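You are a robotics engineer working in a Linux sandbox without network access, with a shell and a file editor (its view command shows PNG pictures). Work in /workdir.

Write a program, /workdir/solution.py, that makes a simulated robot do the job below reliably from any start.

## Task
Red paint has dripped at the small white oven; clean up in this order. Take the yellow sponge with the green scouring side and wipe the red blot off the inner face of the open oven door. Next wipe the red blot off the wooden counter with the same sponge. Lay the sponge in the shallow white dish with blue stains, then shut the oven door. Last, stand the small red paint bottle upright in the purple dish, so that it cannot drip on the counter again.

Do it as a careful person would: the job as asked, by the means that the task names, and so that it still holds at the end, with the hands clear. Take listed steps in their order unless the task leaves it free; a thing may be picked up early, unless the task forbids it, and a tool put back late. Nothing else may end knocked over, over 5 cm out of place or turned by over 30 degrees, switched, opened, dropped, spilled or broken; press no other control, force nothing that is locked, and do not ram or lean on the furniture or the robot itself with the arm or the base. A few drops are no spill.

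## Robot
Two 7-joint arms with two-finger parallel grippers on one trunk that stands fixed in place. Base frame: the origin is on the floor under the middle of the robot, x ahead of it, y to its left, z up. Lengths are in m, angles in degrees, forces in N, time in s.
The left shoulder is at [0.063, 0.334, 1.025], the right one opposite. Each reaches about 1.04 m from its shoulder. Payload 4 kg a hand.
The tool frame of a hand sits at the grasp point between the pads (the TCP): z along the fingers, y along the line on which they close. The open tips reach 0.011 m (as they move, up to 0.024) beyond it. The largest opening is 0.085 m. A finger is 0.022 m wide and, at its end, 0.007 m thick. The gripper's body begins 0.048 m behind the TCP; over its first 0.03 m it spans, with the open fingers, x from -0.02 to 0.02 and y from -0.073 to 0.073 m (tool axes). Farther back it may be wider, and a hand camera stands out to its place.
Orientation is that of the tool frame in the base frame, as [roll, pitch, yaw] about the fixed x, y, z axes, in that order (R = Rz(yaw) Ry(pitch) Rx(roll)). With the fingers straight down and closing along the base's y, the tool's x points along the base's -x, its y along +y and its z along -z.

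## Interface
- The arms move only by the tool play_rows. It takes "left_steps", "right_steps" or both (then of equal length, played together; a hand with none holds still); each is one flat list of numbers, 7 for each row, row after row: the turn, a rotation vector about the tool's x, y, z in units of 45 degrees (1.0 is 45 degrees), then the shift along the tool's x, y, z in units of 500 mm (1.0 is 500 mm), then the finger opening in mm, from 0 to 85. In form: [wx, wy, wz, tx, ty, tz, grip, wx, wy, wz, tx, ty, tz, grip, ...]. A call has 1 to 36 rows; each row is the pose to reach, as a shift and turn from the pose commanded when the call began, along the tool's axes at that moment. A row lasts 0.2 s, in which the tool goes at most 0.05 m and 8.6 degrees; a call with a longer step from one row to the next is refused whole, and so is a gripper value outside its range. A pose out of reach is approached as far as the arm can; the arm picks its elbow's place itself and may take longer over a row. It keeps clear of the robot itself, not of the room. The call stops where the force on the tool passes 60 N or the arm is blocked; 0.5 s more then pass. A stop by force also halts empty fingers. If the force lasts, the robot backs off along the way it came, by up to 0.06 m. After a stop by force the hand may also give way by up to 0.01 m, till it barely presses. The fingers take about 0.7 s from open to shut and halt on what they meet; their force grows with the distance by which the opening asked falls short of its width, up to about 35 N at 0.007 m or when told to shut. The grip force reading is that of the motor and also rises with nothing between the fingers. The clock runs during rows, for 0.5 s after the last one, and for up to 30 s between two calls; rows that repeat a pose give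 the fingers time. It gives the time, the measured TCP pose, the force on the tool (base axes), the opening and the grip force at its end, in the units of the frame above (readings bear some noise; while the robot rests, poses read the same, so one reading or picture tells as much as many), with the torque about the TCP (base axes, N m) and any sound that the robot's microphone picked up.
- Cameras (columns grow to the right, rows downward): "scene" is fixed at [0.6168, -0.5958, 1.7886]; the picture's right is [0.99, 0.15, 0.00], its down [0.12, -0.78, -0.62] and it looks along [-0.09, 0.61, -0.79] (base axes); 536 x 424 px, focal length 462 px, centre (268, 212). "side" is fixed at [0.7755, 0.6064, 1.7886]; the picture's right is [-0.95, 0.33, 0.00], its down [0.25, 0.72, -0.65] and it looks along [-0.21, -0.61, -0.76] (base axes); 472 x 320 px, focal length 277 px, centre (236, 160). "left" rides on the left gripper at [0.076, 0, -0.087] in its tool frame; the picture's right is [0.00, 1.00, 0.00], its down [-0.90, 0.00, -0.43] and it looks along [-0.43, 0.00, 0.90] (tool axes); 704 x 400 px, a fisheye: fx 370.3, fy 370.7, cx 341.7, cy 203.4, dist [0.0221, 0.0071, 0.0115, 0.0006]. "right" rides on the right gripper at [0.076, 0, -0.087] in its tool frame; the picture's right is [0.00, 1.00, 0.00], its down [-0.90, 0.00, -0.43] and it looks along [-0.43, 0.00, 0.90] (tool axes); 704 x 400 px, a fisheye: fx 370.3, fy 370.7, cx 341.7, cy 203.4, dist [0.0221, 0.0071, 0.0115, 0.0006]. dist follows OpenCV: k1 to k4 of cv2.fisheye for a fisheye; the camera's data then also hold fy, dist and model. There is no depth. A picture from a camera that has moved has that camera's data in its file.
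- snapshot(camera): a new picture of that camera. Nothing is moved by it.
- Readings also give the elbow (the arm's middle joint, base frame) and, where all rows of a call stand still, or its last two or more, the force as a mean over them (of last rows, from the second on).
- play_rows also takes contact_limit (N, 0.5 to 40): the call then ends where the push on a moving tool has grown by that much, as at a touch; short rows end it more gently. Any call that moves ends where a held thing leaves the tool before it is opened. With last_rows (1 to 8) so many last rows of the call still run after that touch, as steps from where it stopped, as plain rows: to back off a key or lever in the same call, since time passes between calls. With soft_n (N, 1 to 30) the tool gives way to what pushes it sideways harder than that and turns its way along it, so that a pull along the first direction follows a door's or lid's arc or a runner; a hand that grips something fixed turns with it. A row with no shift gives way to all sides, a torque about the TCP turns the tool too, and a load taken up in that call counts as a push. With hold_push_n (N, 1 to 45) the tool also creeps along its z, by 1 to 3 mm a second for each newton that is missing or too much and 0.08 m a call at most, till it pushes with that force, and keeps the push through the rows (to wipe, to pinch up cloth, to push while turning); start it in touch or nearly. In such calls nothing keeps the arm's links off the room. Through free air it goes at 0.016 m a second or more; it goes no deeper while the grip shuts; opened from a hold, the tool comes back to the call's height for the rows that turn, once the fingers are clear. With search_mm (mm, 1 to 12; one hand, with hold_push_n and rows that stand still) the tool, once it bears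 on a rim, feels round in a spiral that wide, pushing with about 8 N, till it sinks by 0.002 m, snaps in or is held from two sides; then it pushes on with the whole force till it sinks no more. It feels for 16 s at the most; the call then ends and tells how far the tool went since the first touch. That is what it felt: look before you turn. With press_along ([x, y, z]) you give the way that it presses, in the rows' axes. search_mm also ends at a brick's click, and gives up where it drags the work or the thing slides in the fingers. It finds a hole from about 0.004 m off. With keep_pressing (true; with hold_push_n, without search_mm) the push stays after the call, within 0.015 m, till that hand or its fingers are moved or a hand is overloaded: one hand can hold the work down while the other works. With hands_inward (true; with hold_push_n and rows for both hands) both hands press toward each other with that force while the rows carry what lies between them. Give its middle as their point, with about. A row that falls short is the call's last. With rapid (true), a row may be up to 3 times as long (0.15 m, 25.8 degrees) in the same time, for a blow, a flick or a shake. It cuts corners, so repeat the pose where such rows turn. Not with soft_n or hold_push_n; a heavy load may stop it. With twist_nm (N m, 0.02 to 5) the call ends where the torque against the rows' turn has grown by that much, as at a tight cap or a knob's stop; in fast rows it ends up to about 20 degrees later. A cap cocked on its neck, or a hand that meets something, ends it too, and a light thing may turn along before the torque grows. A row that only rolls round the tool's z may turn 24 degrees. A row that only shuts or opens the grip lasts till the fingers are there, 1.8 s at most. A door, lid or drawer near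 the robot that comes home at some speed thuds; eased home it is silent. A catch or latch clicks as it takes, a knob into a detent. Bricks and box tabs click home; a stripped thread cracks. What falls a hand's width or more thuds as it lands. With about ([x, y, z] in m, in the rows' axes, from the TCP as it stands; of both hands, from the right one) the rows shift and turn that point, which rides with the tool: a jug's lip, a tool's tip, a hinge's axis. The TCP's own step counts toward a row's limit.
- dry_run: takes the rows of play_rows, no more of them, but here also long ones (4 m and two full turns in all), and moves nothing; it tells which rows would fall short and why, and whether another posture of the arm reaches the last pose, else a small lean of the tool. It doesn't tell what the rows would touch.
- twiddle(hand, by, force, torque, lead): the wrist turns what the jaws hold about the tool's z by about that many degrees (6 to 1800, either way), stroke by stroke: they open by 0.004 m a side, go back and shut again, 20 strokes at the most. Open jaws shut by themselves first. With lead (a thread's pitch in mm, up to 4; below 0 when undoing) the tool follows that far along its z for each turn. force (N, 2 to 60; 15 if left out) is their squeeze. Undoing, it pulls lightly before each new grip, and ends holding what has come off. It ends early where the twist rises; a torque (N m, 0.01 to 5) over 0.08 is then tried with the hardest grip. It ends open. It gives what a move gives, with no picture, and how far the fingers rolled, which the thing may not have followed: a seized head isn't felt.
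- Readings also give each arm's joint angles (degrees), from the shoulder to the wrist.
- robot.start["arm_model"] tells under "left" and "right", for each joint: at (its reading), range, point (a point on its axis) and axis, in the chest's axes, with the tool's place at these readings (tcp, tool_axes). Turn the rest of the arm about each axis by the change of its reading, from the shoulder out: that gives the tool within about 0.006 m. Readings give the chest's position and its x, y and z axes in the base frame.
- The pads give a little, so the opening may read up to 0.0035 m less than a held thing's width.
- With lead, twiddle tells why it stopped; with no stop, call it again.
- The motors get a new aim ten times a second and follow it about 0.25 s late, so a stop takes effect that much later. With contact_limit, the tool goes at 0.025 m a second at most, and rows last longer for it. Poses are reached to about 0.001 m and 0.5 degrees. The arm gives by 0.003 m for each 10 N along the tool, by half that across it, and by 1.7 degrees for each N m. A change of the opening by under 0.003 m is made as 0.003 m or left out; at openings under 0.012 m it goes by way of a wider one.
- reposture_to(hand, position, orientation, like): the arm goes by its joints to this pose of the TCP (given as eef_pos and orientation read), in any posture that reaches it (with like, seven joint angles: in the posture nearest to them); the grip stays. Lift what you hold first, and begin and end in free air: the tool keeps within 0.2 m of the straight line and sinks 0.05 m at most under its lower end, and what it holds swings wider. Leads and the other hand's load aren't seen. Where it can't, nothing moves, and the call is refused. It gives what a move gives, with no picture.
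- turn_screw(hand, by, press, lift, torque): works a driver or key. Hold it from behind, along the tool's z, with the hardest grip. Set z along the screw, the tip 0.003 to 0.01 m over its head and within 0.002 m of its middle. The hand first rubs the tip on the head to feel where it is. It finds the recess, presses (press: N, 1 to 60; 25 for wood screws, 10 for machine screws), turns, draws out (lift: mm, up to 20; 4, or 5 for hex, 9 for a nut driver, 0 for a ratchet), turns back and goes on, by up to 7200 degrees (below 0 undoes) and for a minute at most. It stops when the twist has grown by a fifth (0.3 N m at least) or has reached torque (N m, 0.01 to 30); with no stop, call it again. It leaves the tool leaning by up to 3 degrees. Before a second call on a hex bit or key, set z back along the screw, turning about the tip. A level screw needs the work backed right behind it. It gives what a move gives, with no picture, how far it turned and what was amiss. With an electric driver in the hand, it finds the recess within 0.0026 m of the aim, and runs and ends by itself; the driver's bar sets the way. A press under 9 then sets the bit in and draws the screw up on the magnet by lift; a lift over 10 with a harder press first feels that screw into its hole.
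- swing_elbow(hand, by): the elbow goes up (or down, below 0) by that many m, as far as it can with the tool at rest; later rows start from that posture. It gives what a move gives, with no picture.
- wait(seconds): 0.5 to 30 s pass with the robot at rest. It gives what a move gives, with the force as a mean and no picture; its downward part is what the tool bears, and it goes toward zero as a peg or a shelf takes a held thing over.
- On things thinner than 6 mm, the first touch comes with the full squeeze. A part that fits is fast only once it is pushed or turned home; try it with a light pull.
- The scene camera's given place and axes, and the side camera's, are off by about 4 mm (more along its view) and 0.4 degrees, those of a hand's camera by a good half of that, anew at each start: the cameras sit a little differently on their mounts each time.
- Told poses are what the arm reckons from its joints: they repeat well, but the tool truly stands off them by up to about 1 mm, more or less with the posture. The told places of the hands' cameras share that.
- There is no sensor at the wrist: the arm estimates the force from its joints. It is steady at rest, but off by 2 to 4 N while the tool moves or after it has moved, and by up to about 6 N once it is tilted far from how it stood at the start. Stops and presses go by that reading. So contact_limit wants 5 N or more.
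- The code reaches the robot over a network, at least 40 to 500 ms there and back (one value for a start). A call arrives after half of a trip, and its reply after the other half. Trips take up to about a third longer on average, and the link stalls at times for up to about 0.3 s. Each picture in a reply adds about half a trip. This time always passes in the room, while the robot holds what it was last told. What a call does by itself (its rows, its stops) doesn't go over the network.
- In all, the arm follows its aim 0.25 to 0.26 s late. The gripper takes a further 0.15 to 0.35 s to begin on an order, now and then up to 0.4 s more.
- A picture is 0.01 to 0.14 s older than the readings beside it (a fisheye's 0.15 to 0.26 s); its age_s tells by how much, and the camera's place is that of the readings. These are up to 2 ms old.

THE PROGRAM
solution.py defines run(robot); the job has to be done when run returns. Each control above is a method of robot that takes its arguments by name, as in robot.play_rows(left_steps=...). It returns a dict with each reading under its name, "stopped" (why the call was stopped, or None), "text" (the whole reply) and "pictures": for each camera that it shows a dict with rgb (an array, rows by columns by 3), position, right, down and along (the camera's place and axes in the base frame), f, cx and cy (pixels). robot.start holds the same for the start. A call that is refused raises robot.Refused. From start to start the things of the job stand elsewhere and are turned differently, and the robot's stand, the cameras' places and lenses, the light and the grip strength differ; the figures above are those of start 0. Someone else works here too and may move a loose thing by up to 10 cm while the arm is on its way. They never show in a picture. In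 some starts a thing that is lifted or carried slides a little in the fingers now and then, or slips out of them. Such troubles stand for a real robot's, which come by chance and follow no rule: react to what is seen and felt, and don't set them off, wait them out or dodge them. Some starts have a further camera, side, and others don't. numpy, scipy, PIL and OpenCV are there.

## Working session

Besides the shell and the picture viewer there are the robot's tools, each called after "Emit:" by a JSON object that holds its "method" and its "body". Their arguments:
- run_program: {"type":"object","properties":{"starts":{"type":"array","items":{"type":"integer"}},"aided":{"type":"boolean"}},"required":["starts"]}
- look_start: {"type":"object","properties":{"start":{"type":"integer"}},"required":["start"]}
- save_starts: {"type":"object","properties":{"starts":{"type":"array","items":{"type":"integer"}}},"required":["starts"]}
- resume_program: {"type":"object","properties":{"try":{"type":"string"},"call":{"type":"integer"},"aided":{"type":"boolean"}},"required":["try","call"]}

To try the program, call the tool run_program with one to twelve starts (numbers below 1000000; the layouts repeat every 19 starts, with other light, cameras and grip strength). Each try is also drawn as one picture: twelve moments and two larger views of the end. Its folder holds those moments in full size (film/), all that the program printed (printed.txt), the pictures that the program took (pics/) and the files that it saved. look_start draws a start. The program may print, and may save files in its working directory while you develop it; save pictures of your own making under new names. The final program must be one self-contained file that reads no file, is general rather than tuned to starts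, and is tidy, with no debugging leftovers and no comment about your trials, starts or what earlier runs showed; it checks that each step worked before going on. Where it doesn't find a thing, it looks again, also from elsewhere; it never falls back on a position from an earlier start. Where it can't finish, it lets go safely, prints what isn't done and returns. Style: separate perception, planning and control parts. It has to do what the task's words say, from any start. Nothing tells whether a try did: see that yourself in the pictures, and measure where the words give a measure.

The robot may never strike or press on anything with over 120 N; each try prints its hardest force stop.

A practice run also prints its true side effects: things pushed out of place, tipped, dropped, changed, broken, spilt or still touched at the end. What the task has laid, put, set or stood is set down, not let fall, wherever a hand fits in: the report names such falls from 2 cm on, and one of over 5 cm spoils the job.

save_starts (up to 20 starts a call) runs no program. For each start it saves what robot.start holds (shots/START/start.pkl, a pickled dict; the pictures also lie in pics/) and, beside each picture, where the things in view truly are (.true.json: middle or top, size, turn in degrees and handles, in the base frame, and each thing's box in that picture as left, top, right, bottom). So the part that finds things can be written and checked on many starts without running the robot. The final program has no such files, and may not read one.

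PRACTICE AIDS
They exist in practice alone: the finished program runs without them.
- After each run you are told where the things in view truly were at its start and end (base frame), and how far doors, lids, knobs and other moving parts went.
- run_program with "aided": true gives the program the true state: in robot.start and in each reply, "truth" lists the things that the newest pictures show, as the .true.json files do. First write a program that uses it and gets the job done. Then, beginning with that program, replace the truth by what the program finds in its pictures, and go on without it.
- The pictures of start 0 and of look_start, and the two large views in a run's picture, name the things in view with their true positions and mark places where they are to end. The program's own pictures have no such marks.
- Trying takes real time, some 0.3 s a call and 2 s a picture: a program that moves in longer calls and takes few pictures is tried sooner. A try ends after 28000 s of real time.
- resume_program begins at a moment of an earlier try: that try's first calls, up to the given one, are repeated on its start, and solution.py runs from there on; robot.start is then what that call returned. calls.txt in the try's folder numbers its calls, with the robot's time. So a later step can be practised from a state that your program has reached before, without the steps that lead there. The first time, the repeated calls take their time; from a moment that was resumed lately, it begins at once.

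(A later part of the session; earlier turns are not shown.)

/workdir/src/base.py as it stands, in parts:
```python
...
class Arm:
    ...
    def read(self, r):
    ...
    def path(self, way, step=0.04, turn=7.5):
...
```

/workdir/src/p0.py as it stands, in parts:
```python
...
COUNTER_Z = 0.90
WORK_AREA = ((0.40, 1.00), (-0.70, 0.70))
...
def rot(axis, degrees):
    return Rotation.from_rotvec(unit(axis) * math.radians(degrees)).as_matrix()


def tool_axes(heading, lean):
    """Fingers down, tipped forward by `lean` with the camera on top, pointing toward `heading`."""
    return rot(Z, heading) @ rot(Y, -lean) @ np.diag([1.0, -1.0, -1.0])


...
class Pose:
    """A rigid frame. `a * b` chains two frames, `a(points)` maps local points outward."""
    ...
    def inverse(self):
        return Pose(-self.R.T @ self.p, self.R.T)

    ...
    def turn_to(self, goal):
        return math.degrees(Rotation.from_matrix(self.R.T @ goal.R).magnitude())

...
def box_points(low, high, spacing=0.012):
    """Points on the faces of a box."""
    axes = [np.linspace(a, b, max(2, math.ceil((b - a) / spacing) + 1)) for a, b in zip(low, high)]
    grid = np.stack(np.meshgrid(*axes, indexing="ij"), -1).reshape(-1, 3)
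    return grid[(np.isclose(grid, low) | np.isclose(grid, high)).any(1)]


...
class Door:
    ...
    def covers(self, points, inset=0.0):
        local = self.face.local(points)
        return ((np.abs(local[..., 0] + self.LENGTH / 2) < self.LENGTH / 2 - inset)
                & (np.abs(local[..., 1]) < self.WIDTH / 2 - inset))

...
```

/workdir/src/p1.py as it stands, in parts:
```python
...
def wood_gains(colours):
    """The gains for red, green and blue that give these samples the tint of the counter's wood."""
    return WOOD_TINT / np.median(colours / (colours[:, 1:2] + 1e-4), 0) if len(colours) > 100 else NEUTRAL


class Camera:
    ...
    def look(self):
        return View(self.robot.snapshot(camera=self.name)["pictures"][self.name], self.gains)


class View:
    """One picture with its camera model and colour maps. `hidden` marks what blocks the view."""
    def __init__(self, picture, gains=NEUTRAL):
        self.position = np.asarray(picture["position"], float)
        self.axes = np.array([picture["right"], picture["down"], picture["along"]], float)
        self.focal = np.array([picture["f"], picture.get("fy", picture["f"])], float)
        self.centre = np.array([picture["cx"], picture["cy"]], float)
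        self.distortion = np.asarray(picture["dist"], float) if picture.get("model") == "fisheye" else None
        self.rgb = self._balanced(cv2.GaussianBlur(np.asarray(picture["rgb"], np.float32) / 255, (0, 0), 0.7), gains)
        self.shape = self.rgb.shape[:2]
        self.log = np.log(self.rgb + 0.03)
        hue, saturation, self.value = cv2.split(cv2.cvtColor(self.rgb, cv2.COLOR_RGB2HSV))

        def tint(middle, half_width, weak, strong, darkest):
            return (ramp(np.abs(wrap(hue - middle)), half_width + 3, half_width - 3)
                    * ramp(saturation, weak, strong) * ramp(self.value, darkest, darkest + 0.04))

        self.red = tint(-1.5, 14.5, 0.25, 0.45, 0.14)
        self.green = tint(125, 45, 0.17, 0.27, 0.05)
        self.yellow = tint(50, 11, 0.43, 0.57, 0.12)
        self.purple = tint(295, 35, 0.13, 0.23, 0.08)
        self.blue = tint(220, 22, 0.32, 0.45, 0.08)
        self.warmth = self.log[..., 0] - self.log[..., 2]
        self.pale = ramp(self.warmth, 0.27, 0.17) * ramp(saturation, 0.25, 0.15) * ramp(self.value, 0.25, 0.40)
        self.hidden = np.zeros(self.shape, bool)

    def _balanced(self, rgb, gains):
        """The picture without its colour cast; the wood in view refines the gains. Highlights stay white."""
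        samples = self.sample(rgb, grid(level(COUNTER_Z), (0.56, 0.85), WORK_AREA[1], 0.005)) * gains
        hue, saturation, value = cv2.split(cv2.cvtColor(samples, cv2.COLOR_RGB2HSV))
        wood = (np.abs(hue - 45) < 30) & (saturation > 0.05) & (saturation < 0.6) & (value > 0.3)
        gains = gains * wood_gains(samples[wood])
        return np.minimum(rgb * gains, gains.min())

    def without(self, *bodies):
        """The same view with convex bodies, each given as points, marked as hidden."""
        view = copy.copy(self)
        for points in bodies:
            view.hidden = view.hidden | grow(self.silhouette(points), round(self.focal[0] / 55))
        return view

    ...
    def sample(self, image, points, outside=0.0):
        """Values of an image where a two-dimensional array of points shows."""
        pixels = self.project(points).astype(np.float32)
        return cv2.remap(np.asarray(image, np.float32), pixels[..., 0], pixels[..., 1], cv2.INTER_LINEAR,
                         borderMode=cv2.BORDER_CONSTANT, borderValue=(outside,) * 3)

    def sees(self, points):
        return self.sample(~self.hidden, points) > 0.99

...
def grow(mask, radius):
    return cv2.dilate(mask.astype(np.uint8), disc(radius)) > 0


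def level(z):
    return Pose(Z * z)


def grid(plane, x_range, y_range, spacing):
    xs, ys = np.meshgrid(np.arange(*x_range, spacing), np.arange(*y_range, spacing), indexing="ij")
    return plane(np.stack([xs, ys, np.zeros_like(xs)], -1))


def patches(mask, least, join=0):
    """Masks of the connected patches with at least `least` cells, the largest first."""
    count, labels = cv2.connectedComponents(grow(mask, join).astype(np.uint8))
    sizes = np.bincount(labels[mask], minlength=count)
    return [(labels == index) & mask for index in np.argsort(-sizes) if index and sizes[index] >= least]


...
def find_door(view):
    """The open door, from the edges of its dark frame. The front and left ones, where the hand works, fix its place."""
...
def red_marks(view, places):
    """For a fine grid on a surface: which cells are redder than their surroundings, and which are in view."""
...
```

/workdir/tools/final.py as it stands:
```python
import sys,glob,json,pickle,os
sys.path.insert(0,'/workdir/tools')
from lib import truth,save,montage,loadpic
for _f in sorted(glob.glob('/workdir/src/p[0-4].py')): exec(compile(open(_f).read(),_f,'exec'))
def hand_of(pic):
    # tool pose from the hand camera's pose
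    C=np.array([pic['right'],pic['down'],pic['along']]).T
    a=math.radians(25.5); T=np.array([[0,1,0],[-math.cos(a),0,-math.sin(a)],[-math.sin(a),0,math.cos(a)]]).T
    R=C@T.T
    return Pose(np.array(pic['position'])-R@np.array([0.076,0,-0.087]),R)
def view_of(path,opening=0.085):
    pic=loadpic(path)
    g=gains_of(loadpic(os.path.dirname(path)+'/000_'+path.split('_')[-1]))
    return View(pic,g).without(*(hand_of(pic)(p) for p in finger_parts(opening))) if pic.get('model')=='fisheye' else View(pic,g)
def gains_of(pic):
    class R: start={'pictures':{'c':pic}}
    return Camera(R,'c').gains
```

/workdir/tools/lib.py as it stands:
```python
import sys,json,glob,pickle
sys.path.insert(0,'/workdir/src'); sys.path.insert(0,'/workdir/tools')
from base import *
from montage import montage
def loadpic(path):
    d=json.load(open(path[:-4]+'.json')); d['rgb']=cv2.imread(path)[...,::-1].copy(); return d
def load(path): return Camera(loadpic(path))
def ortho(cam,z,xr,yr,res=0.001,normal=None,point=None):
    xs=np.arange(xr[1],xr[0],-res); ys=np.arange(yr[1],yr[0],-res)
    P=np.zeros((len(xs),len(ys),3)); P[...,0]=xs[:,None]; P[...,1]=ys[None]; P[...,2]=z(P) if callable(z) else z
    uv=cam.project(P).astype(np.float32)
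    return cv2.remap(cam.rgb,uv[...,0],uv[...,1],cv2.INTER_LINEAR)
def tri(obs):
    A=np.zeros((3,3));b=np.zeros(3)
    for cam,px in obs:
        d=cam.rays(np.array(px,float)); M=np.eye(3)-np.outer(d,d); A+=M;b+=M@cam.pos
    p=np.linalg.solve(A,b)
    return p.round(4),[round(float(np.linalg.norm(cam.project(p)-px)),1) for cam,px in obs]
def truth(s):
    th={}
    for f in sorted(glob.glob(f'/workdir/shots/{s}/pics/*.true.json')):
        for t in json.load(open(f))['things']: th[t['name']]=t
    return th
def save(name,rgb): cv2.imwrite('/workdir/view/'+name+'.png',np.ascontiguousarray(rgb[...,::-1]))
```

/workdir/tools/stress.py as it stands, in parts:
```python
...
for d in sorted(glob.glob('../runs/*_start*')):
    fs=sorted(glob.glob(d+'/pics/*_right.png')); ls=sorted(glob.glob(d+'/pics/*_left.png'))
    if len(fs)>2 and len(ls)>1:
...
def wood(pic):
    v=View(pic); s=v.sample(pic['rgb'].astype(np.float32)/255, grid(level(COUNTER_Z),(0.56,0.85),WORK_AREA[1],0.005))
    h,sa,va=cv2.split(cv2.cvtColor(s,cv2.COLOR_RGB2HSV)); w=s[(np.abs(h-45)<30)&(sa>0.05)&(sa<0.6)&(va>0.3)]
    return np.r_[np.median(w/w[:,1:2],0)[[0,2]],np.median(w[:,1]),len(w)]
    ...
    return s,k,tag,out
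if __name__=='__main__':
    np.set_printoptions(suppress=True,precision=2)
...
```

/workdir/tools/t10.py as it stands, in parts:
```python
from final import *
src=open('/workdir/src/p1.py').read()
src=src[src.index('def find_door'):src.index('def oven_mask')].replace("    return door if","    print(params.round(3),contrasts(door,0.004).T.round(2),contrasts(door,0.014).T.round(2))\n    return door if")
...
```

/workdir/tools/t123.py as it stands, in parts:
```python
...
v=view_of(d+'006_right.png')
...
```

Emit:
{"method": "run_program", "body": {"starts": [123,122,124,125], "aided": true}}

```text
start 123: the program ran to its end; ended at 542 s after 182 calls; force stops 0; side effects: none; picture: runs/029_start123/film.png
truly, at the start (base frame, m): sponge middle [0.556, -0.114, 0.916]; mixing dish middle [0.746, -0.051, 0.91], turned 87.0 degrees; clay oven door middle [0.667, -0.311, 0.938], turned to 82.7 degrees (shut 0.0, open 88.0); separated paint bottle middle [0.54, 0.224, 0.949], turned 118.0 degrees; bead sorting dish middle [0.692, 0.192, 0.918], turned 158.0 degrees
truly, at the end (base frame, m): sponge middle [0.747, -0.052, 0.923]; mixing dish middle [0.746, -0.051, 0.91], turned 87.0 degrees; clay oven door middle [0.787, -0.311, 1.043], turned to -0.0 degrees (shut 0.0, open 88.0); separated paint bottle middle [0.69, 0.194, 0.953], turned 122.0 degrees; bead sorting dish middle [0.692, 0.192, 0.918], turned 157.0 degrees; sealed bead barrel middle [0.61, 0.41, 0.95], turned 0.0 degrees; lump of clay middle [0.579, 0.528, 0.914]; bead tumbler start key middle [0.85, 0.27, 1.012], slid to -0.0 (shut 0.0, open 0.003); lump of clay middle [0.672, 0.527, 0.916]; clay star middle [0.924, -0.324, 1.169], turned 40.0 degrees; bead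 tumbler front roller middle [0.846, 0.38, 0.94], turned to 0.0 degrees (shut 0.0, open 360.0); clay star middle [0.925, -0.373, 1.169], turned 0.0 degrees; clay oven temperature dial middle [0.773, -0.532, 1.092], turned to -0.0 degrees (shut 0.0, open 270.0); bead tumbler middle [0.88, 0.343, 0.955], turned -90.0 degrees; baking tile middle [0.95, -0.35, 1.163], turned 0.0 degrees
truly, parts that move: clay oven door turns from 0 (shut) to 88 (open) degrees: 82.7 at the start, -0 to 82.7 on the way, -0 at the end; bead tumbler start key slides from 0 (shut) to 3 (open) mm: -0 at the start, -0 to -0 on the way, -0 at the end; bead tumbler front roller turns from 0 (shut) to 360 (open) degrees: 0 at the start, 0 to 0 on the way, 0 at the end; clay oven temperature dial turns from 0 (shut) to 270 (open) degrees: -0 at the start, -0 to -0 on the way, -0 at the end; clay oven timer dial turns from 0 (shut) to 270 (open) degrees: -0 at the start, -0 to -0 on the way, -0 at the end; clay scale tare button slides from 0 (shut) to 2 (open) mm: -0 at the start, -0 to -0 on the way, -0 at the end; gift bows drawer slides from 0 (shut) to 350 (open) mm: 0 at the start, 0 to 0 on the way, 0 at the end; bead tumbler rear roller turns from 0 (shut) to 360 (open) degrees: 0 at the start, 0 to 0 on the way, 0 at the end
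Done: look over the counter.
A speck of paint stays on the door.
Done: wipe the oven door.
Done: wipe the counter.
Done: lay the sponge in the white dish.
Done: shut the oven door.
Done: stand the paint bottle in the purple dish.

start 122: the program ran to its end; ended at 226 s after 95 calls; force stops 0; side effects: none; picture: runs/029_start122/film.png
truly, at the start (base frame, m): sponge middle [0.564, -0.165, 0.916]; mixing dish middle [0.77, -0.1, 0.91], turned 0.0 degrees; clay oven door middle [0.667, -0.361, 0.938], turned to 82.7 degrees (shut 0.0, open 88.0); separated paint bottle middle [0.527, 0.232, 0.949], turned -172.0 degrees; bead sorting dish middle [0.694, 0.106, 0.918], turned -178.0 degrees
truly, at the end (base frame, m): sponge middle [0.77, -0.1, 0.924]; mixing dish middle [0.769, -0.1, 0.91], turned 0.0 degrees; clay oven door middle [0.787, -0.361, 1.043], turned to -0.0 degrees (shut 0.0, open 88.0); separated paint bottle middle [0.694, 0.108, 0.953], turned -173.0 degrees; bead sorting dish middle [0.694, 0.106, 0.918], turned -178.0 degrees; sealed bead barrel middle [0.61, 0.36, 0.95], turned 0.0 degrees; lump of clay middle [0.579, 0.478, 0.914]; lump of clay middle [0.672, 0.477, 0.916]; bead tumbler start key middle [0.85, 0.22, 1.012], slid to -0.0 (shut 0.0, open 0.003); bead tumbler front roller middle [0.846, 0.33, 0.94], turned to 0.0 degrees (shut 0.0, open 360.0); clay star middle [0.924, -0.374, 1.169], turned 40.0 degrees; separated paint bottle middle [0.6, 0.67, 0.949], turned -90.0 degrees
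truly, parts that move: clay oven door turns from 0 (shut) to 88 (open) degrees: 82.7 at the start, -0 to 82.7 on the way, -0 at the end; bead tumbler start key slides from 0 (shut) to 3 (open) mm: -0 at the start, -0 to -0 on the way, -0 at the end; bead tumbler front roller turns from 0 (shut) to 360 (open) degrees: 0 at the start, 0 to 0 on the way, 0 at the end; clay oven temperature dial turns from 0 (shut) to 270 (open) degrees: 0 at the start, 0 to 0 on the way, 0 at the end; clay oven timer dial turns from 0 (shut) to 270 (open) degrees: -0 at the start, -0 to -0 on the way, -0 at the end; clay scale tare button slides from 0 (shut) to 2 (open) mm: -0 at the start, -0 to -0 on the way, -0 at the end; gift bows drawer slides from 0 (shut) to 350 (open) mm: 0 at the start, 0 to 0 on the way, 0 at the end; bead tumbler rear roller turns from 0 (shut) to 360 (open) degrees: 0 at the start, 0 to 0 on the way, 0 at the end
Done: look over the counter.
Done: wipe the oven door.
Done: wipe the counter.
Done: lay the sponge in the white dish.
Done: shut the oven door.
Done: stand the paint bottle in the purple dish.

start 124: the program ran to its end; ended at 425 s after 160 calls; force stops 0; side effects: none; picture: runs/029_start124/film.png
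truly, at the start (base frame, m): sponge middle [0.61, -0.132, 0.916]; mixing dish middle [0.77, -0.1, 0.91], turned 0.0 degrees; clay oven door middle [0.667, -0.361, 0.938], turned to 82.7 degrees (shut 0.0, open 88.0); separated paint bottle middle [0.75, 0.331, 0.949], turned -177.0 degrees; bead sorting dish middle [0.678, 0.161, 0.918], turned -36.0 degrees
truly, at the end (base frame, m): sponge middle [0.771, -0.098, 0.924]; mixing dish middle [0.77, -0.1, 0.91], turned 0.0 degrees; clay oven door middle [0.787, -0.361, 1.043], turned to -0.0 degrees (shut 0.0, open 88.0); separated paint bottle middle [0.679, 0.163, 0.953], turned -178.0 degrees; bead sorting dish middle [0.678, 0.161, 0.918], turned -36.0 degrees; sealed bead barrel middle [0.61, 0.36, 0.95], turned 0.0 degrees; lump of clay middle [0.579, 0.478, 0.914]; lump of clay middle [0.672, 0.477, 0.916]; bead tumbler start key middle [0.85, 0.22, 1.012], slid to -0.0 (shut 0.0, open 0.003); bead tumbler front roller middle [0.846, 0.33, 0.94], turned to 0.0 degrees (shut 0.0, open 360.0); clay star middle [0.924, -0.374, 1.169], turned 40.0 degrees; separated paint bottle middle [0.6, 0.67, 0.949], turned -90.0 degrees
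truly, parts that move: clay oven door turns from 0 (shut) to 88 (open) degrees: 82.7 at the start, -0 to 82.7 on the way, -0 at the end; bead tumbler start key slides from 0 (shut) to 3 (open) mm: -0 at the start, -0 to -0 on the way, -0 at the end; bead tumbler front roller turns from 0 (shut) to 360 (open) degrees: 0 at the start, 0 to 0 on the way, 0 at the end; clay oven temperature dial turns from 0 (shut) to 270 (open) degrees: 0 at the start, 0 to 0 on the way, 0 at the end; clay oven timer dial turns from 0 (shut) to 270 (open) degrees: -0 at the start, -0 to -0 on the way, -0 at the end; clay scale tare button slides from 0 (shut) to 2 (open) mm: -0 at the start, -0 to -0 on the way, -0 at the end; bead tumbler rear roller turns from 0 (shut) to 360 (open) degrees: 0 at the start, 0 to 0 on the way, 0 at the end; paint shaker start key slides from 0 (shut) to 3 (open) mm: -0 at the start, -0 to -0 on the way, -0 at the end
Done: look over the counter.
Done: wipe the oven door.
Done: wipe the counter.
Done: lay the sponge in the white dish.
Done: shut the oven door.
Done: stand the paint bottle in the purple dish.

start 125: the program ran to its end; ended at 249 s after 106 calls; force stops 0; side effects: none; picture: runs/029_start125/film.png
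truly, at the start (base frame, m): sponge middle [0.61, -0.115, 0.916]; mixing dish middle [0.77, -0.05, 0.91], turned 0.0 degrees; clay oven door middle [0.667, -0.311, 0.938], turned to 82.7 degrees (shut 0.0, open 88.0); separated paint bottle middle [0.54, 0.248, 0.949], turned 126.0 degrees; bead sorting dish middle [0.701, 0.193, 0.918], turned -28.0 degrees
truly, at the end (base frame, m): sponge middle [0.769, -0.051, 0.924]; mixing dish middle [0.769, -0.05, 0.91], turned 0.0 degrees; clay oven door middle [0.787, -0.311, 1.043], turned to -0.0 degrees (shut 0.0, open 88.0); separated paint bottle middle [0.702, 0.194, 0.953], turned 126.0 degrees; bead sorting dish middle [0.701, 0.193, 0.918], turned -28.0 degrees; sealed bead barrel middle [0.61, 0.41, 0.95], turned 0.0 degrees; lump of clay middle [0.579, 0.528, 0.914]; bead tumbler start key middle [0.85, 0.27, 1.012], slid to -0.0 (shut 0.0, open 0.003); lump of clay middle [0.672, 0.527, 0.916]; clay star middle [0.924, -0.324, 1.169], turned 40.0 degrees; bead tumbler front roller middle [0.846, 0.38, 0.94], turned to 0.0 degrees (shut 0.0, open 360.0); clay star middle [0.925, -0.373, 1.169], turned 0.0 degrees; clay oven temperature dial middle [0.773, -0.532, 1.092], turned to -0.0 degrees (shut 0.0, open 270.0); bead tumbler middle [0.88, 0.343, 0.955], turned -90.0 degrees; baking tile middle [0.95, -0.35, 1.163], turned 0.0 degrees
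truly, parts that move: clay oven door turns from 0 (shut) to 88 (open) degrees: 82.7 at the start, -0 to 82.7 on the way, -0 at the end; bead tumbler start key slides from 0 (shut) to 3 (open) mm: -0 at the start, -0 to -0 on the way, -0 at the end; bead tumbler front roller turns from 0 (shut) to 360 (open) degrees: 0 at the start, 0 to 0 on the way, 0 at the end; clay oven temperature dial turns from 0 (shut) to 270 (open) degrees: -0 at the start, -0 to -0 on the way, -0 at the end; clay oven timer dial turns from 0 (shut) to 270 (open) degrees: -0 at the start, -0 to -0 on the way, -0 at the end; clay scale tare button slides from 0 (shut) to 2 (open) mm: -0 at the start, -0 to -0 on the way, -0 at the end; bead tumbler rear roller turns from 0 (shut) to 360 (open) degrees: 0 at the start, 0 to 0 on the way, 0 at the end
Done: look over the counter.
Done: wipe the oven door.
Done: wipe the counter.
Done: lay the sponge in the white dish.
Done: shut the oven door.
Done: stand the paint bottle in the purple dish.
```

```bash
cd /workdir; for s in 123 124 122 125; do echo == $s; grep -E "find_blot|red_marks|plan_strokes|SLID" runs/029_start$s/log.txt | sed 's/ cpu.*//' | cut -c1-120; done; ls runs/029_start123/pics | grep right.png | tr '\n' ' '; echo; ls runs/029_start124/pics | grep right.png | tr '\n' ' '
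```

```text
== 123
#4 t18.0 find_blot Blot([0.627, -0.31, 0.948] 0.024)
#6 t23.6 find_blot Blot([0.628, -0.311, 0.948] 0.025)
#6 t23.6 find_blot Blot([0.609, 0.029, 0.9] 0.017)
#8 t27.5 find_blot Blot([0.608, 0.03, 0.9] 0.017)
#26 t62.6 red_marks marks 2833 seen 0.63
#28 t64.9 red_marks marks 2403 seen 0.67
#28 t64.9 plan_strokes Pose([0.622, -0.311, 0.988] h-0 l23)..Pose([0.607, -0.255, 0.99] h-0 l23)
#37 t101.9 red_marks marks 0 seen 0.63
#39 t104.2 red_marks marks 80 seen 0.68
#39 t104.2 plan_strokes Pose([0.686, -0.311, 0.98] h-0 l23)..Pose([0.671, -0.256, 0.982] h-0 l23)
#48 t141.6 red_marks marks 0 seen 0.63
#50 t143.9 red_marks marks 167 seen 0.67
#50 t143.9 plan_strokes Pose([0.64, -0.32, 0.986] h-0 l23)..Pose([0.624, -0.265, 0.988] h-0 l23)
#59 t181.1 red_marks marks 0 seen 0.62
#61 t183.5 red_marks marks 428 seen 0.68
#61 t183.5 plan_strokes Pose([0.682, -0.285, 0.981] h-0 l23)..Pose([0.666, -0.23, 0.983] h-0 l23)
#70 t221.1 red_marks marks 0 seen 0.64
#72 t223.4 red_marks marks 432 seen 0.67
#72 t223.4 plan_strokes Pose([0.697, -0.287, 0.979] h-0 l23)..Pose([0.681, -0.232, 0.981] h-0 l23)
#81 t261.4 red_marks marks 0 seen 0.63
#83 t263.7 red_marks marks 82 seen 0.66
#83 t263.7 plan_strokes Pose([0.667, -0.264, 0.983] h-0 l23)..Pose([0.651, -0.209, 0.985] h-0 l23)
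#92 t301.9 red_marks marks 3 seen 0.63
#94 t304.2 red_marks marks 132 seen 0.68
#94 t304.2 plan_strokes Pose([0.689, -0.262, 0.98] h-0 l23)..Pose([0.673, -0.207, 0.982] h-0 l23)
#103 t341.9 red_marks marks 0 seen 0.64
#105 t344.2 red_marks marks 338 seen 0.67
#105 t344.2 plan_strokes Pose([0.696, -0.295, 0.979] h-0 l23)..Pose([0.68, -0.24, 0.981] h-0 l23)
#114 t381.8 red_marks marks 31 seen 0.63
#116 t384.2 red_marks marks 381 seen 0.68
#116 t384.2 plan_strokes Pose([0.657, -0.287, 0.984] h-0 l23)..Pose([0.641, -0.232, 0.986] h-0 l23)
#125 t422.1 red_marks marks 0 seen 0.63
#127 t424.4 red_marks marks 125 seen 0.67
#130 t429.7 red_marks marks 1359 seen 0.63
#133 t432.6 red_marks marks 1547 seen 0.85
#133 t432.6 plan_strokes Pose([0.597, 0.03, 0.939] h-0 l30)..Pose([0.581, 0.085, 0.939] h-0 l30)
#143 t470.9 red_marks marks 0 seen 0.62
#146 t473.9 red_marks marks 0 seen 0.85
== 124
#4 t17.5 find_blot Blot([0.632, -0.36, 0.948] 0.025)
#6 t23.2 find_blot Blot([0.632, -0.359, 0.948] 0.026)
#6 t23.2 find_blot Blot([0.612, -0.016, 0.9] 0.017)
#8 t27.1 find_blot Blot([0.612, -0.019, 0.9] 0.018)
#27 t61.2 red_marks marks 3603 seen 0.64
#29 t63.4 red_marks marks 3450 seen 0.69
#29 t63.4 plan_strokes Pose([0.627, -0.359, 0.988] h0 l23)..Pose([0.611, -0.304, 0.99] h0 l23)
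#38 t100.2 red_marks marks 63 seen 0.64
#40 t102.5 red_marks marks 0 seen 0.68
#40 t102.5 plan_strokes Pose([0.643, -0.277, 0.986] h0 l23)..Pose([0.627, -0.222, 0.988] h0 l23)
#49 t140.9 red_marks marks 0 seen 0.64
#51 t143.2 red_marks marks 0 seen 0.70
#54 t148.2 red_marks marks 1483 seen 0.62
#57 t151.0 red_marks marks 1650 seen 0.87
#57 t151.0 plan_strokes Pose([0.602, -0.018, 0.939] h0 l30)..Pose([0.586, 0.037, 0.939] h0 l30)
#67 t188.7 red_marks marks 81 seen 0.62
#70 t191.5 red_marks marks 42 seen 0.86
#70 t191.5 plan_strokes Pose([0.617, -0.081, 0.939] h-30 l30)..Pose([0.63, -0.025, 0.939] h-30 l30)
#81 t230.3 red_marks marks 29 seen 0.62
#84 t233.0 red_marks marks 86 seen 0.87
#84 t233.0 plan_strokes Pose([0.587, -0.076, 0.939] h-45 l30)..Pose([0.614, -0.026, 0.939] h-45 l30)
#94 t270.9 red_marks marks 0 seen 0.63
#97 t273.6 red_marks marks 24 seen 0.87
#97 t273.6 plan_strokes Pose([0.609, -0.108, 0.939] h-75 l30)..Pose([0.658, -0.078, 0.939] h-75 l30)
#107 t313.4 red_marks marks 0 seen 0.62
#110 t316.2 red_marks marks 25 seen 0.88
#110 t316.2 plan_strokes Pose([0.632, -0.07, 0.939] h-15 l30)..Pose([0.631, -0.013, 0.939] h-15 l30)
#121 t354.5 red_marks marks 0 seen 0.62
#124 t357.2 red_marks marks 0 seen 0.86
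== 122
#4 t17.6 find_blot Blot([0.632, -0.358, 0.948] 0.025)
#6 t23.7 find_blot Blot([0.632, -0.359, 0.948] 0.025)
#6 t23.7 find_blot Blot([0.613, -0.021, 0.9] 0.017)
#8 t27.7 find_blot Blot([0.612, -0.019, 0.9] 0.017)
#27 t64.9 red_marks marks 3109 seen 0.63
#29 t67.3 red_marks marks 3127 seen 0.68
#29 t67.3 plan_strokes Pose([0.626, -0.359, 0.989] h0 l23)..Pose([0.61, -0.304, 0.991] h0 l23)
#38 t104.5 red_marks marks 8 seen 0.64
#40 t107.0 red_marks marks 58 seen 0.68
#43 t112.1 red_marks marks 1478 seen 0.59
#46 t115.2 red_marks marks 1911 seen 0.85
#46 t115.2 plan_strokes Pose([0.603, -0.024, 0.939] h30 l30)..Pose([0.562, 0.015, 0.939] h30 l30)
#56 t152.9 red_marks marks 0 seen 0.61
#59 t155.8 red_marks marks 0 seen 0.85
== 125
#4 t17.3 find_blot Blot([0.631, -0.308, 0.948] 0.025)
#6 t22.4 find_blot Blot([0.631, -0.309, 0.948] 0.025)
#6 t22.4 find_blot Blot([0.612, 0.03, 0.9] 0.017)
#8 t26.1 find_blot Blot([0.611, 0.03, 0.9] 0.018)
#27 t60.3 red_marks marks 3082 seen 0.65
#29 t62.3 red_marks marks 2649 seen 0.69
#29 t62.3 plan_strokes Pose([0.629, -0.309, 0.991] h-0 l13)..Pose([0.613, -0.254, 0.993] h-0 l13)
#38 t98.2 red_marks marks 0 seen 0.65
#40 t100.2 red_marks marks 118 seen 0.70
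#40 t100.2 plan_strokes Pose([0.666, -0.392, 0.986] h-0 l13)..Pose([0.65, -0.337, 0.988] h-0 l13)
#49 t135.4 red_marks marks 0 seen 0.64
#51 t137.4 red_marks marks 38 seen 0.70
#54 t142.3 red_marks marks 1335 seen 0.64
#57 t144.8 red_marks marks 1365 seen 0.88
#57 t144.8 plan_strokes Pose([0.604, 0.03, 0.942] h-0 l20)..Pose([0.588, 0.085, 0.942] h-0 l20)
#67 t181.6 red_marks marks 0 seen 0.62
#70 t184.1 red_marks marks 0 seen 0.88
000_right.png 006_right.png 009_right.png 011_right.png 015_right.png 023_right.png 026_right.png 032_right.png 035_right.png 037_right.png 051_right.png 053_right.png 067_right.png 069_right.png 081_right.png 084_right.png 095_right.png 097_right.png 109_right.png 111_right.png 122_right.png 124_right.png 135_right.png 137_right.png 148_right.png 150_right.png 161_right.png 163_right.png 165_right.png 168_right.png 179_right.png 183_right.png 186_right.png 192_right.png 193_right.png 201_right.png 
000_right.png 006_right.png 009_right.png 011_right.png 015_right.png 024_right.png 027_right.png 033_right.png 036_right.png 038_right.png 052_right.png 054_right.png 068_right.png 070_right.png 072_right.png 076_right.png 089_right.png 092_right.png 106_right.png 109_right.png 122_right.png 125_right.png 137_right.png 140_right.png 153_right.png 156_right.png 159_right.png 166_right.png 167_right.png 175_right.png 
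```

```bash
cd /workdir/tools; cat > marks.py <<'E'
"""marks.py out run x y z gain pic...: rectified crops with the outlines of the red marks"""
from final import *
out, d = sys.argv[1:3]; c = np.array(list(map(float, sys.argv[3:6]))); gain=float(sys.argv[6])
tiles=[]
for n in sys.argv[7:]:
    f=f'{d}/pics/{int(n):03d}_right.png'; v=view_of(f,0.04)
    P = grid(Pose(c, rot(Y, 7.3) if c[2] > 0.92 else None), (-0.075, 0.075), (-0.1, 0.1), 0.0005)
    m,seen=red_marks(v,P)
    im=np.clip(v.sample(v.rgb,P)*255*gain,0,255).astype(np.uint8)
    im[grow(m,7)&~grow(m,6)]=(0,255,255)
    im=im[::-1,::-1,::-1].copy(); cv2.putText(im,f'{n} m{m.sum()}',(3,14),0,0.5,(0,255,255),1); tiles.append(im)
while len(tiles)%4: tiles.append(tiles[0]*0)
cv2.imwrite(out, np.vstack([np.hstack(tiles[i:i+4]) for i in range(0,len(tiles),4)]))
E
python3 marks.py ../view/a.png ../runs/029_start123 0.628 -0.311 0.948 1.3 35 37 51 53 69 84 135 137 148 150 161 163;  python3 marks.py ../view/b.png ../runs/029_start124 0.612 -0.019 0.9 1 72 76 89 92 106 109 122 125 137 140 153 156
```

```text
(no output)
```

View /workdir/view/a.png

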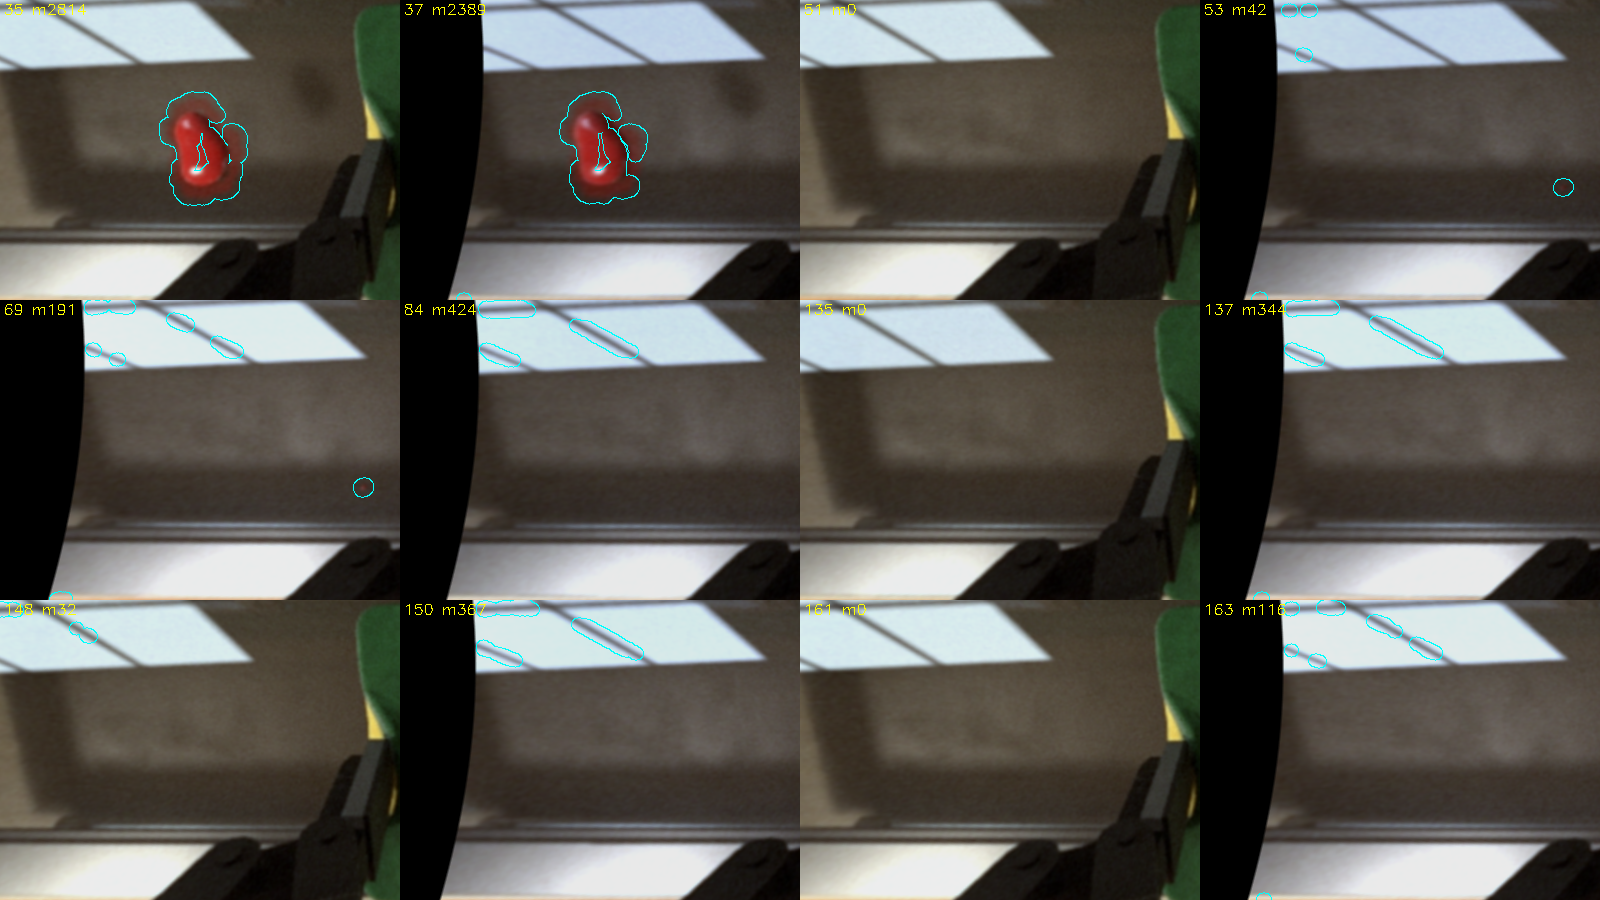

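View /workdir/view/b.png

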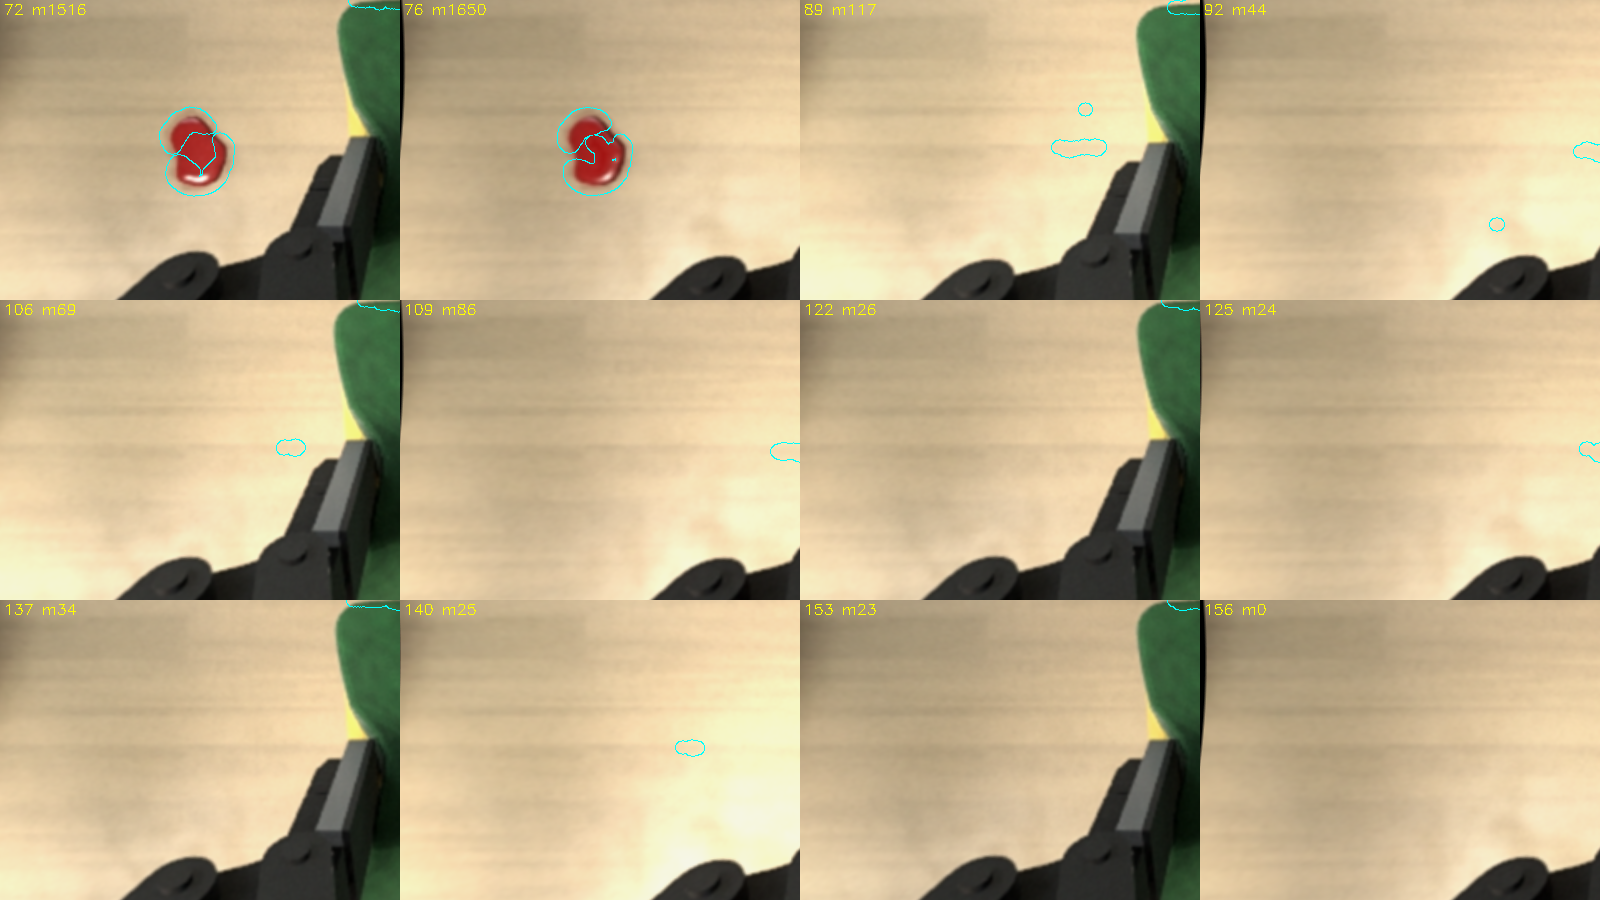

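```bash
cd /workdir; python3 - <<'E'
def sub(p,a,b):
    s=open(p).read(); assert s.count(a)==1,(p,a,s.count(a)); open(p,'w').write(s.replace(a,b))
sub('src/p1.py','''        return View(self.robot.snapshot(camera=self.name)["pictures"][self.name], self.gains)
''','''        view = View(self.robot.snapshot(camera=self.name)["pictures"][self.name], self.gains)
        self.gains = view.gains
        return view
''')
sub('src/p1.py','''        self.rgb = self._balanced(cv2.GaussianBlur(np.asarray(picture["rgb"], np.float32) / 255, (0, 0), 0.7), gains)
''','''        raw = cv2.GaussianBlur(np.asarray(picture["rgb"], np.float32) / 255, (0, 0), 0.7)
        self.gains = self._refined(gains, raw)
        self.rgb = np.minimum(raw * self.gains, self.gains.min())
''')
sub('src/p1.py','''    def _balanced(self, rgb, gains):
        """The picture without its colour cast; the wood in view refines the gains. Highlights stay white."""
        samples = self.sample(rgb, grid(level(COUNTER_Z), (0.56, 0.85), WORK_AREA[1], 0.005)) * gains
''','''    def _refined(self, gains, raw):
        """The gains that take away the colour cast, judged anew if much of the counter is in view."""
        samples = self.sample(raw, grid(level(COUNTER_Z), (0.56, 0.85), WORK_AREA[1], 0.005)) * gains
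''')
sub('src/p1.py','''        gains = gains * wood_gains(samples[wood])
        return np.minimum(rgb * gains, gains.min())
''','''        return gains * wood_gains(samples[wood]) if wood.sum() > 4000 else gains
''')
sub('tools/final.py','''    return View(pic,g).without(''','''    later=sorted(glob.glob(os.path.dirname(path)+'/*_'+path.split('_')[-1]))
    if len(later)>1: g=View(loadpic(later[1]),g).gains
    return View(pic,g).without(''')
E
cd tools; cat > comps.py <<'E'
from final import *
from multiprocessing import Pool
def inspections(d):
    files = sorted(glob.glob(d + '/pics/*_right.png'))
    door = find_door(view_of(files[1])); h = door.hinge.p
    for f in files[2:]:
        pic=loadpic(f); hand=hand_of(pic)
        for kind,c,R in (('door',np.array([h[0] - 0.158, h[1], 0.948]),rot(Y,7.3)), ('ctr',np.array([h[0] - 0.177, h[1] + 0.34, 0.9]),np.eye(3))):
            spot=Pose(c,R); rel=spot.inverse()*hand
            if abs(rel.p[0])<0.012 and min(abs(rel.p[1]+0.125),abs(rel.p[1]+0.19))<0.012 and rel.turn_to(Pose(np.zeros(3),tool_axes(0,24)))<3:
                yield kind,f,spot,hand,door
def one(d):
    out=[]
    for kind,f,spot,hand,door in inspections(d):
        v=view_of(f,0.04).without(hand(box_points((-0.06,-0.034,-0.02),(0.07,0.034,0.06))))
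        P=grid(spot,(-0.075,0.075),(-0.1,0.1),0.0005)
        rgb=v.sample(v.rgb,P); usual=cv2.medianBlur(np.round(rgb*255).astype(np.uint8),41)/np.float32(255)
        def redness(x): r,g,b=np.moveaxis(x,-1,0); return np.minimum(r-g,r-2*g+b)
        rel,ab=redness(rgb-usual),redness(rgb)
        ok=~grow(~v.sees(P),6)&(door.covers(P,0.012) if kind=='door' else ~door.covers(P,-0.04))
        m=(rel>0.04)&ok
        if m.sum()>1000: continue
        for p in patches(m,3,3)[:3]:
            i,j=np.unravel_index((rel*p).argmax(),rel.shape)
            t=cv2.getRectSubPix(np.clip(rgb*255*(1.6 if kind=='door' else 1),0,255).astype(np.uint8),(48,48),(float(j),float(i)))
            out.append((float(np.sort(ab[p])[-3]),float(rel[p].max()),int(p.sum()),kind,d.split('start')[-1]+':'+os.path.basename(f)[:3],t))
    return out
if __name__=='__main__':
    with Pool(2) as p: res=sorted(sum(p.map(one,sorted(sum((glob.glob(f'../runs/{r}_start*') for r in sys.argv[1:]),[]))),[]),key=lambda r:-r[0])
    tiles=[]
    for ab,rel,n,kind,name,t in res[:72]:
        im=np.zeros((140,112,3),np.uint8); im[:96,:96]=cv2.resize(t[...,::-1],(96,96))
        for k,s in enumerate((name+kind[0],f'a{ab:.3f}',f'r{rel:.3f} n{n}')): cv2.putText(im,s,(1,108+13*k),0,0.38,(255,255,255),1)
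        tiles.append(im)
    while len(tiles)%12: tiles.append(tiles[0]*0)
    cv2.imwrite('../view/a.png',np.vstack([np.hstack(tiles[i:i+12]) for i in range(0,len(tiles),12)])); print(len(res))
E
export OMP_NUM_THREADS=1 OPENBLAS_NUM_THREADS=1; time python3 comps.py 015 017 027 028 029
```

```text
89
real	1m0.997s
user	1m38.971s
sys	0m3.455s
```

View /workdir/view/a.png

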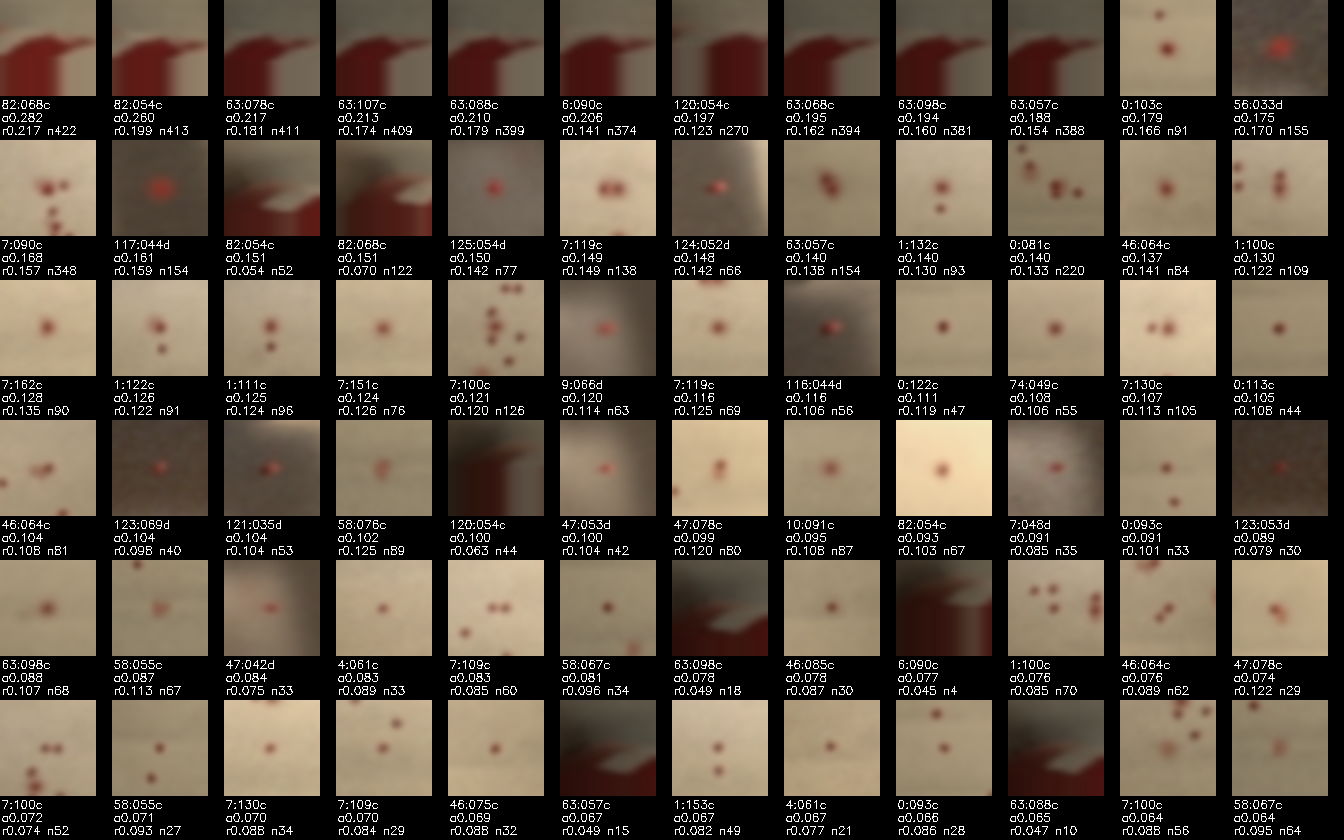

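```bash
cd /workdir/tools; sed -i 's/res\[:72\]/res[-24:]/' comps.py; export OMP_NUM_THREADS=1 OPENBLAS_NUM_THREADS=1; python3 comps.py 015 017 027 028 029
```

```text
89
```

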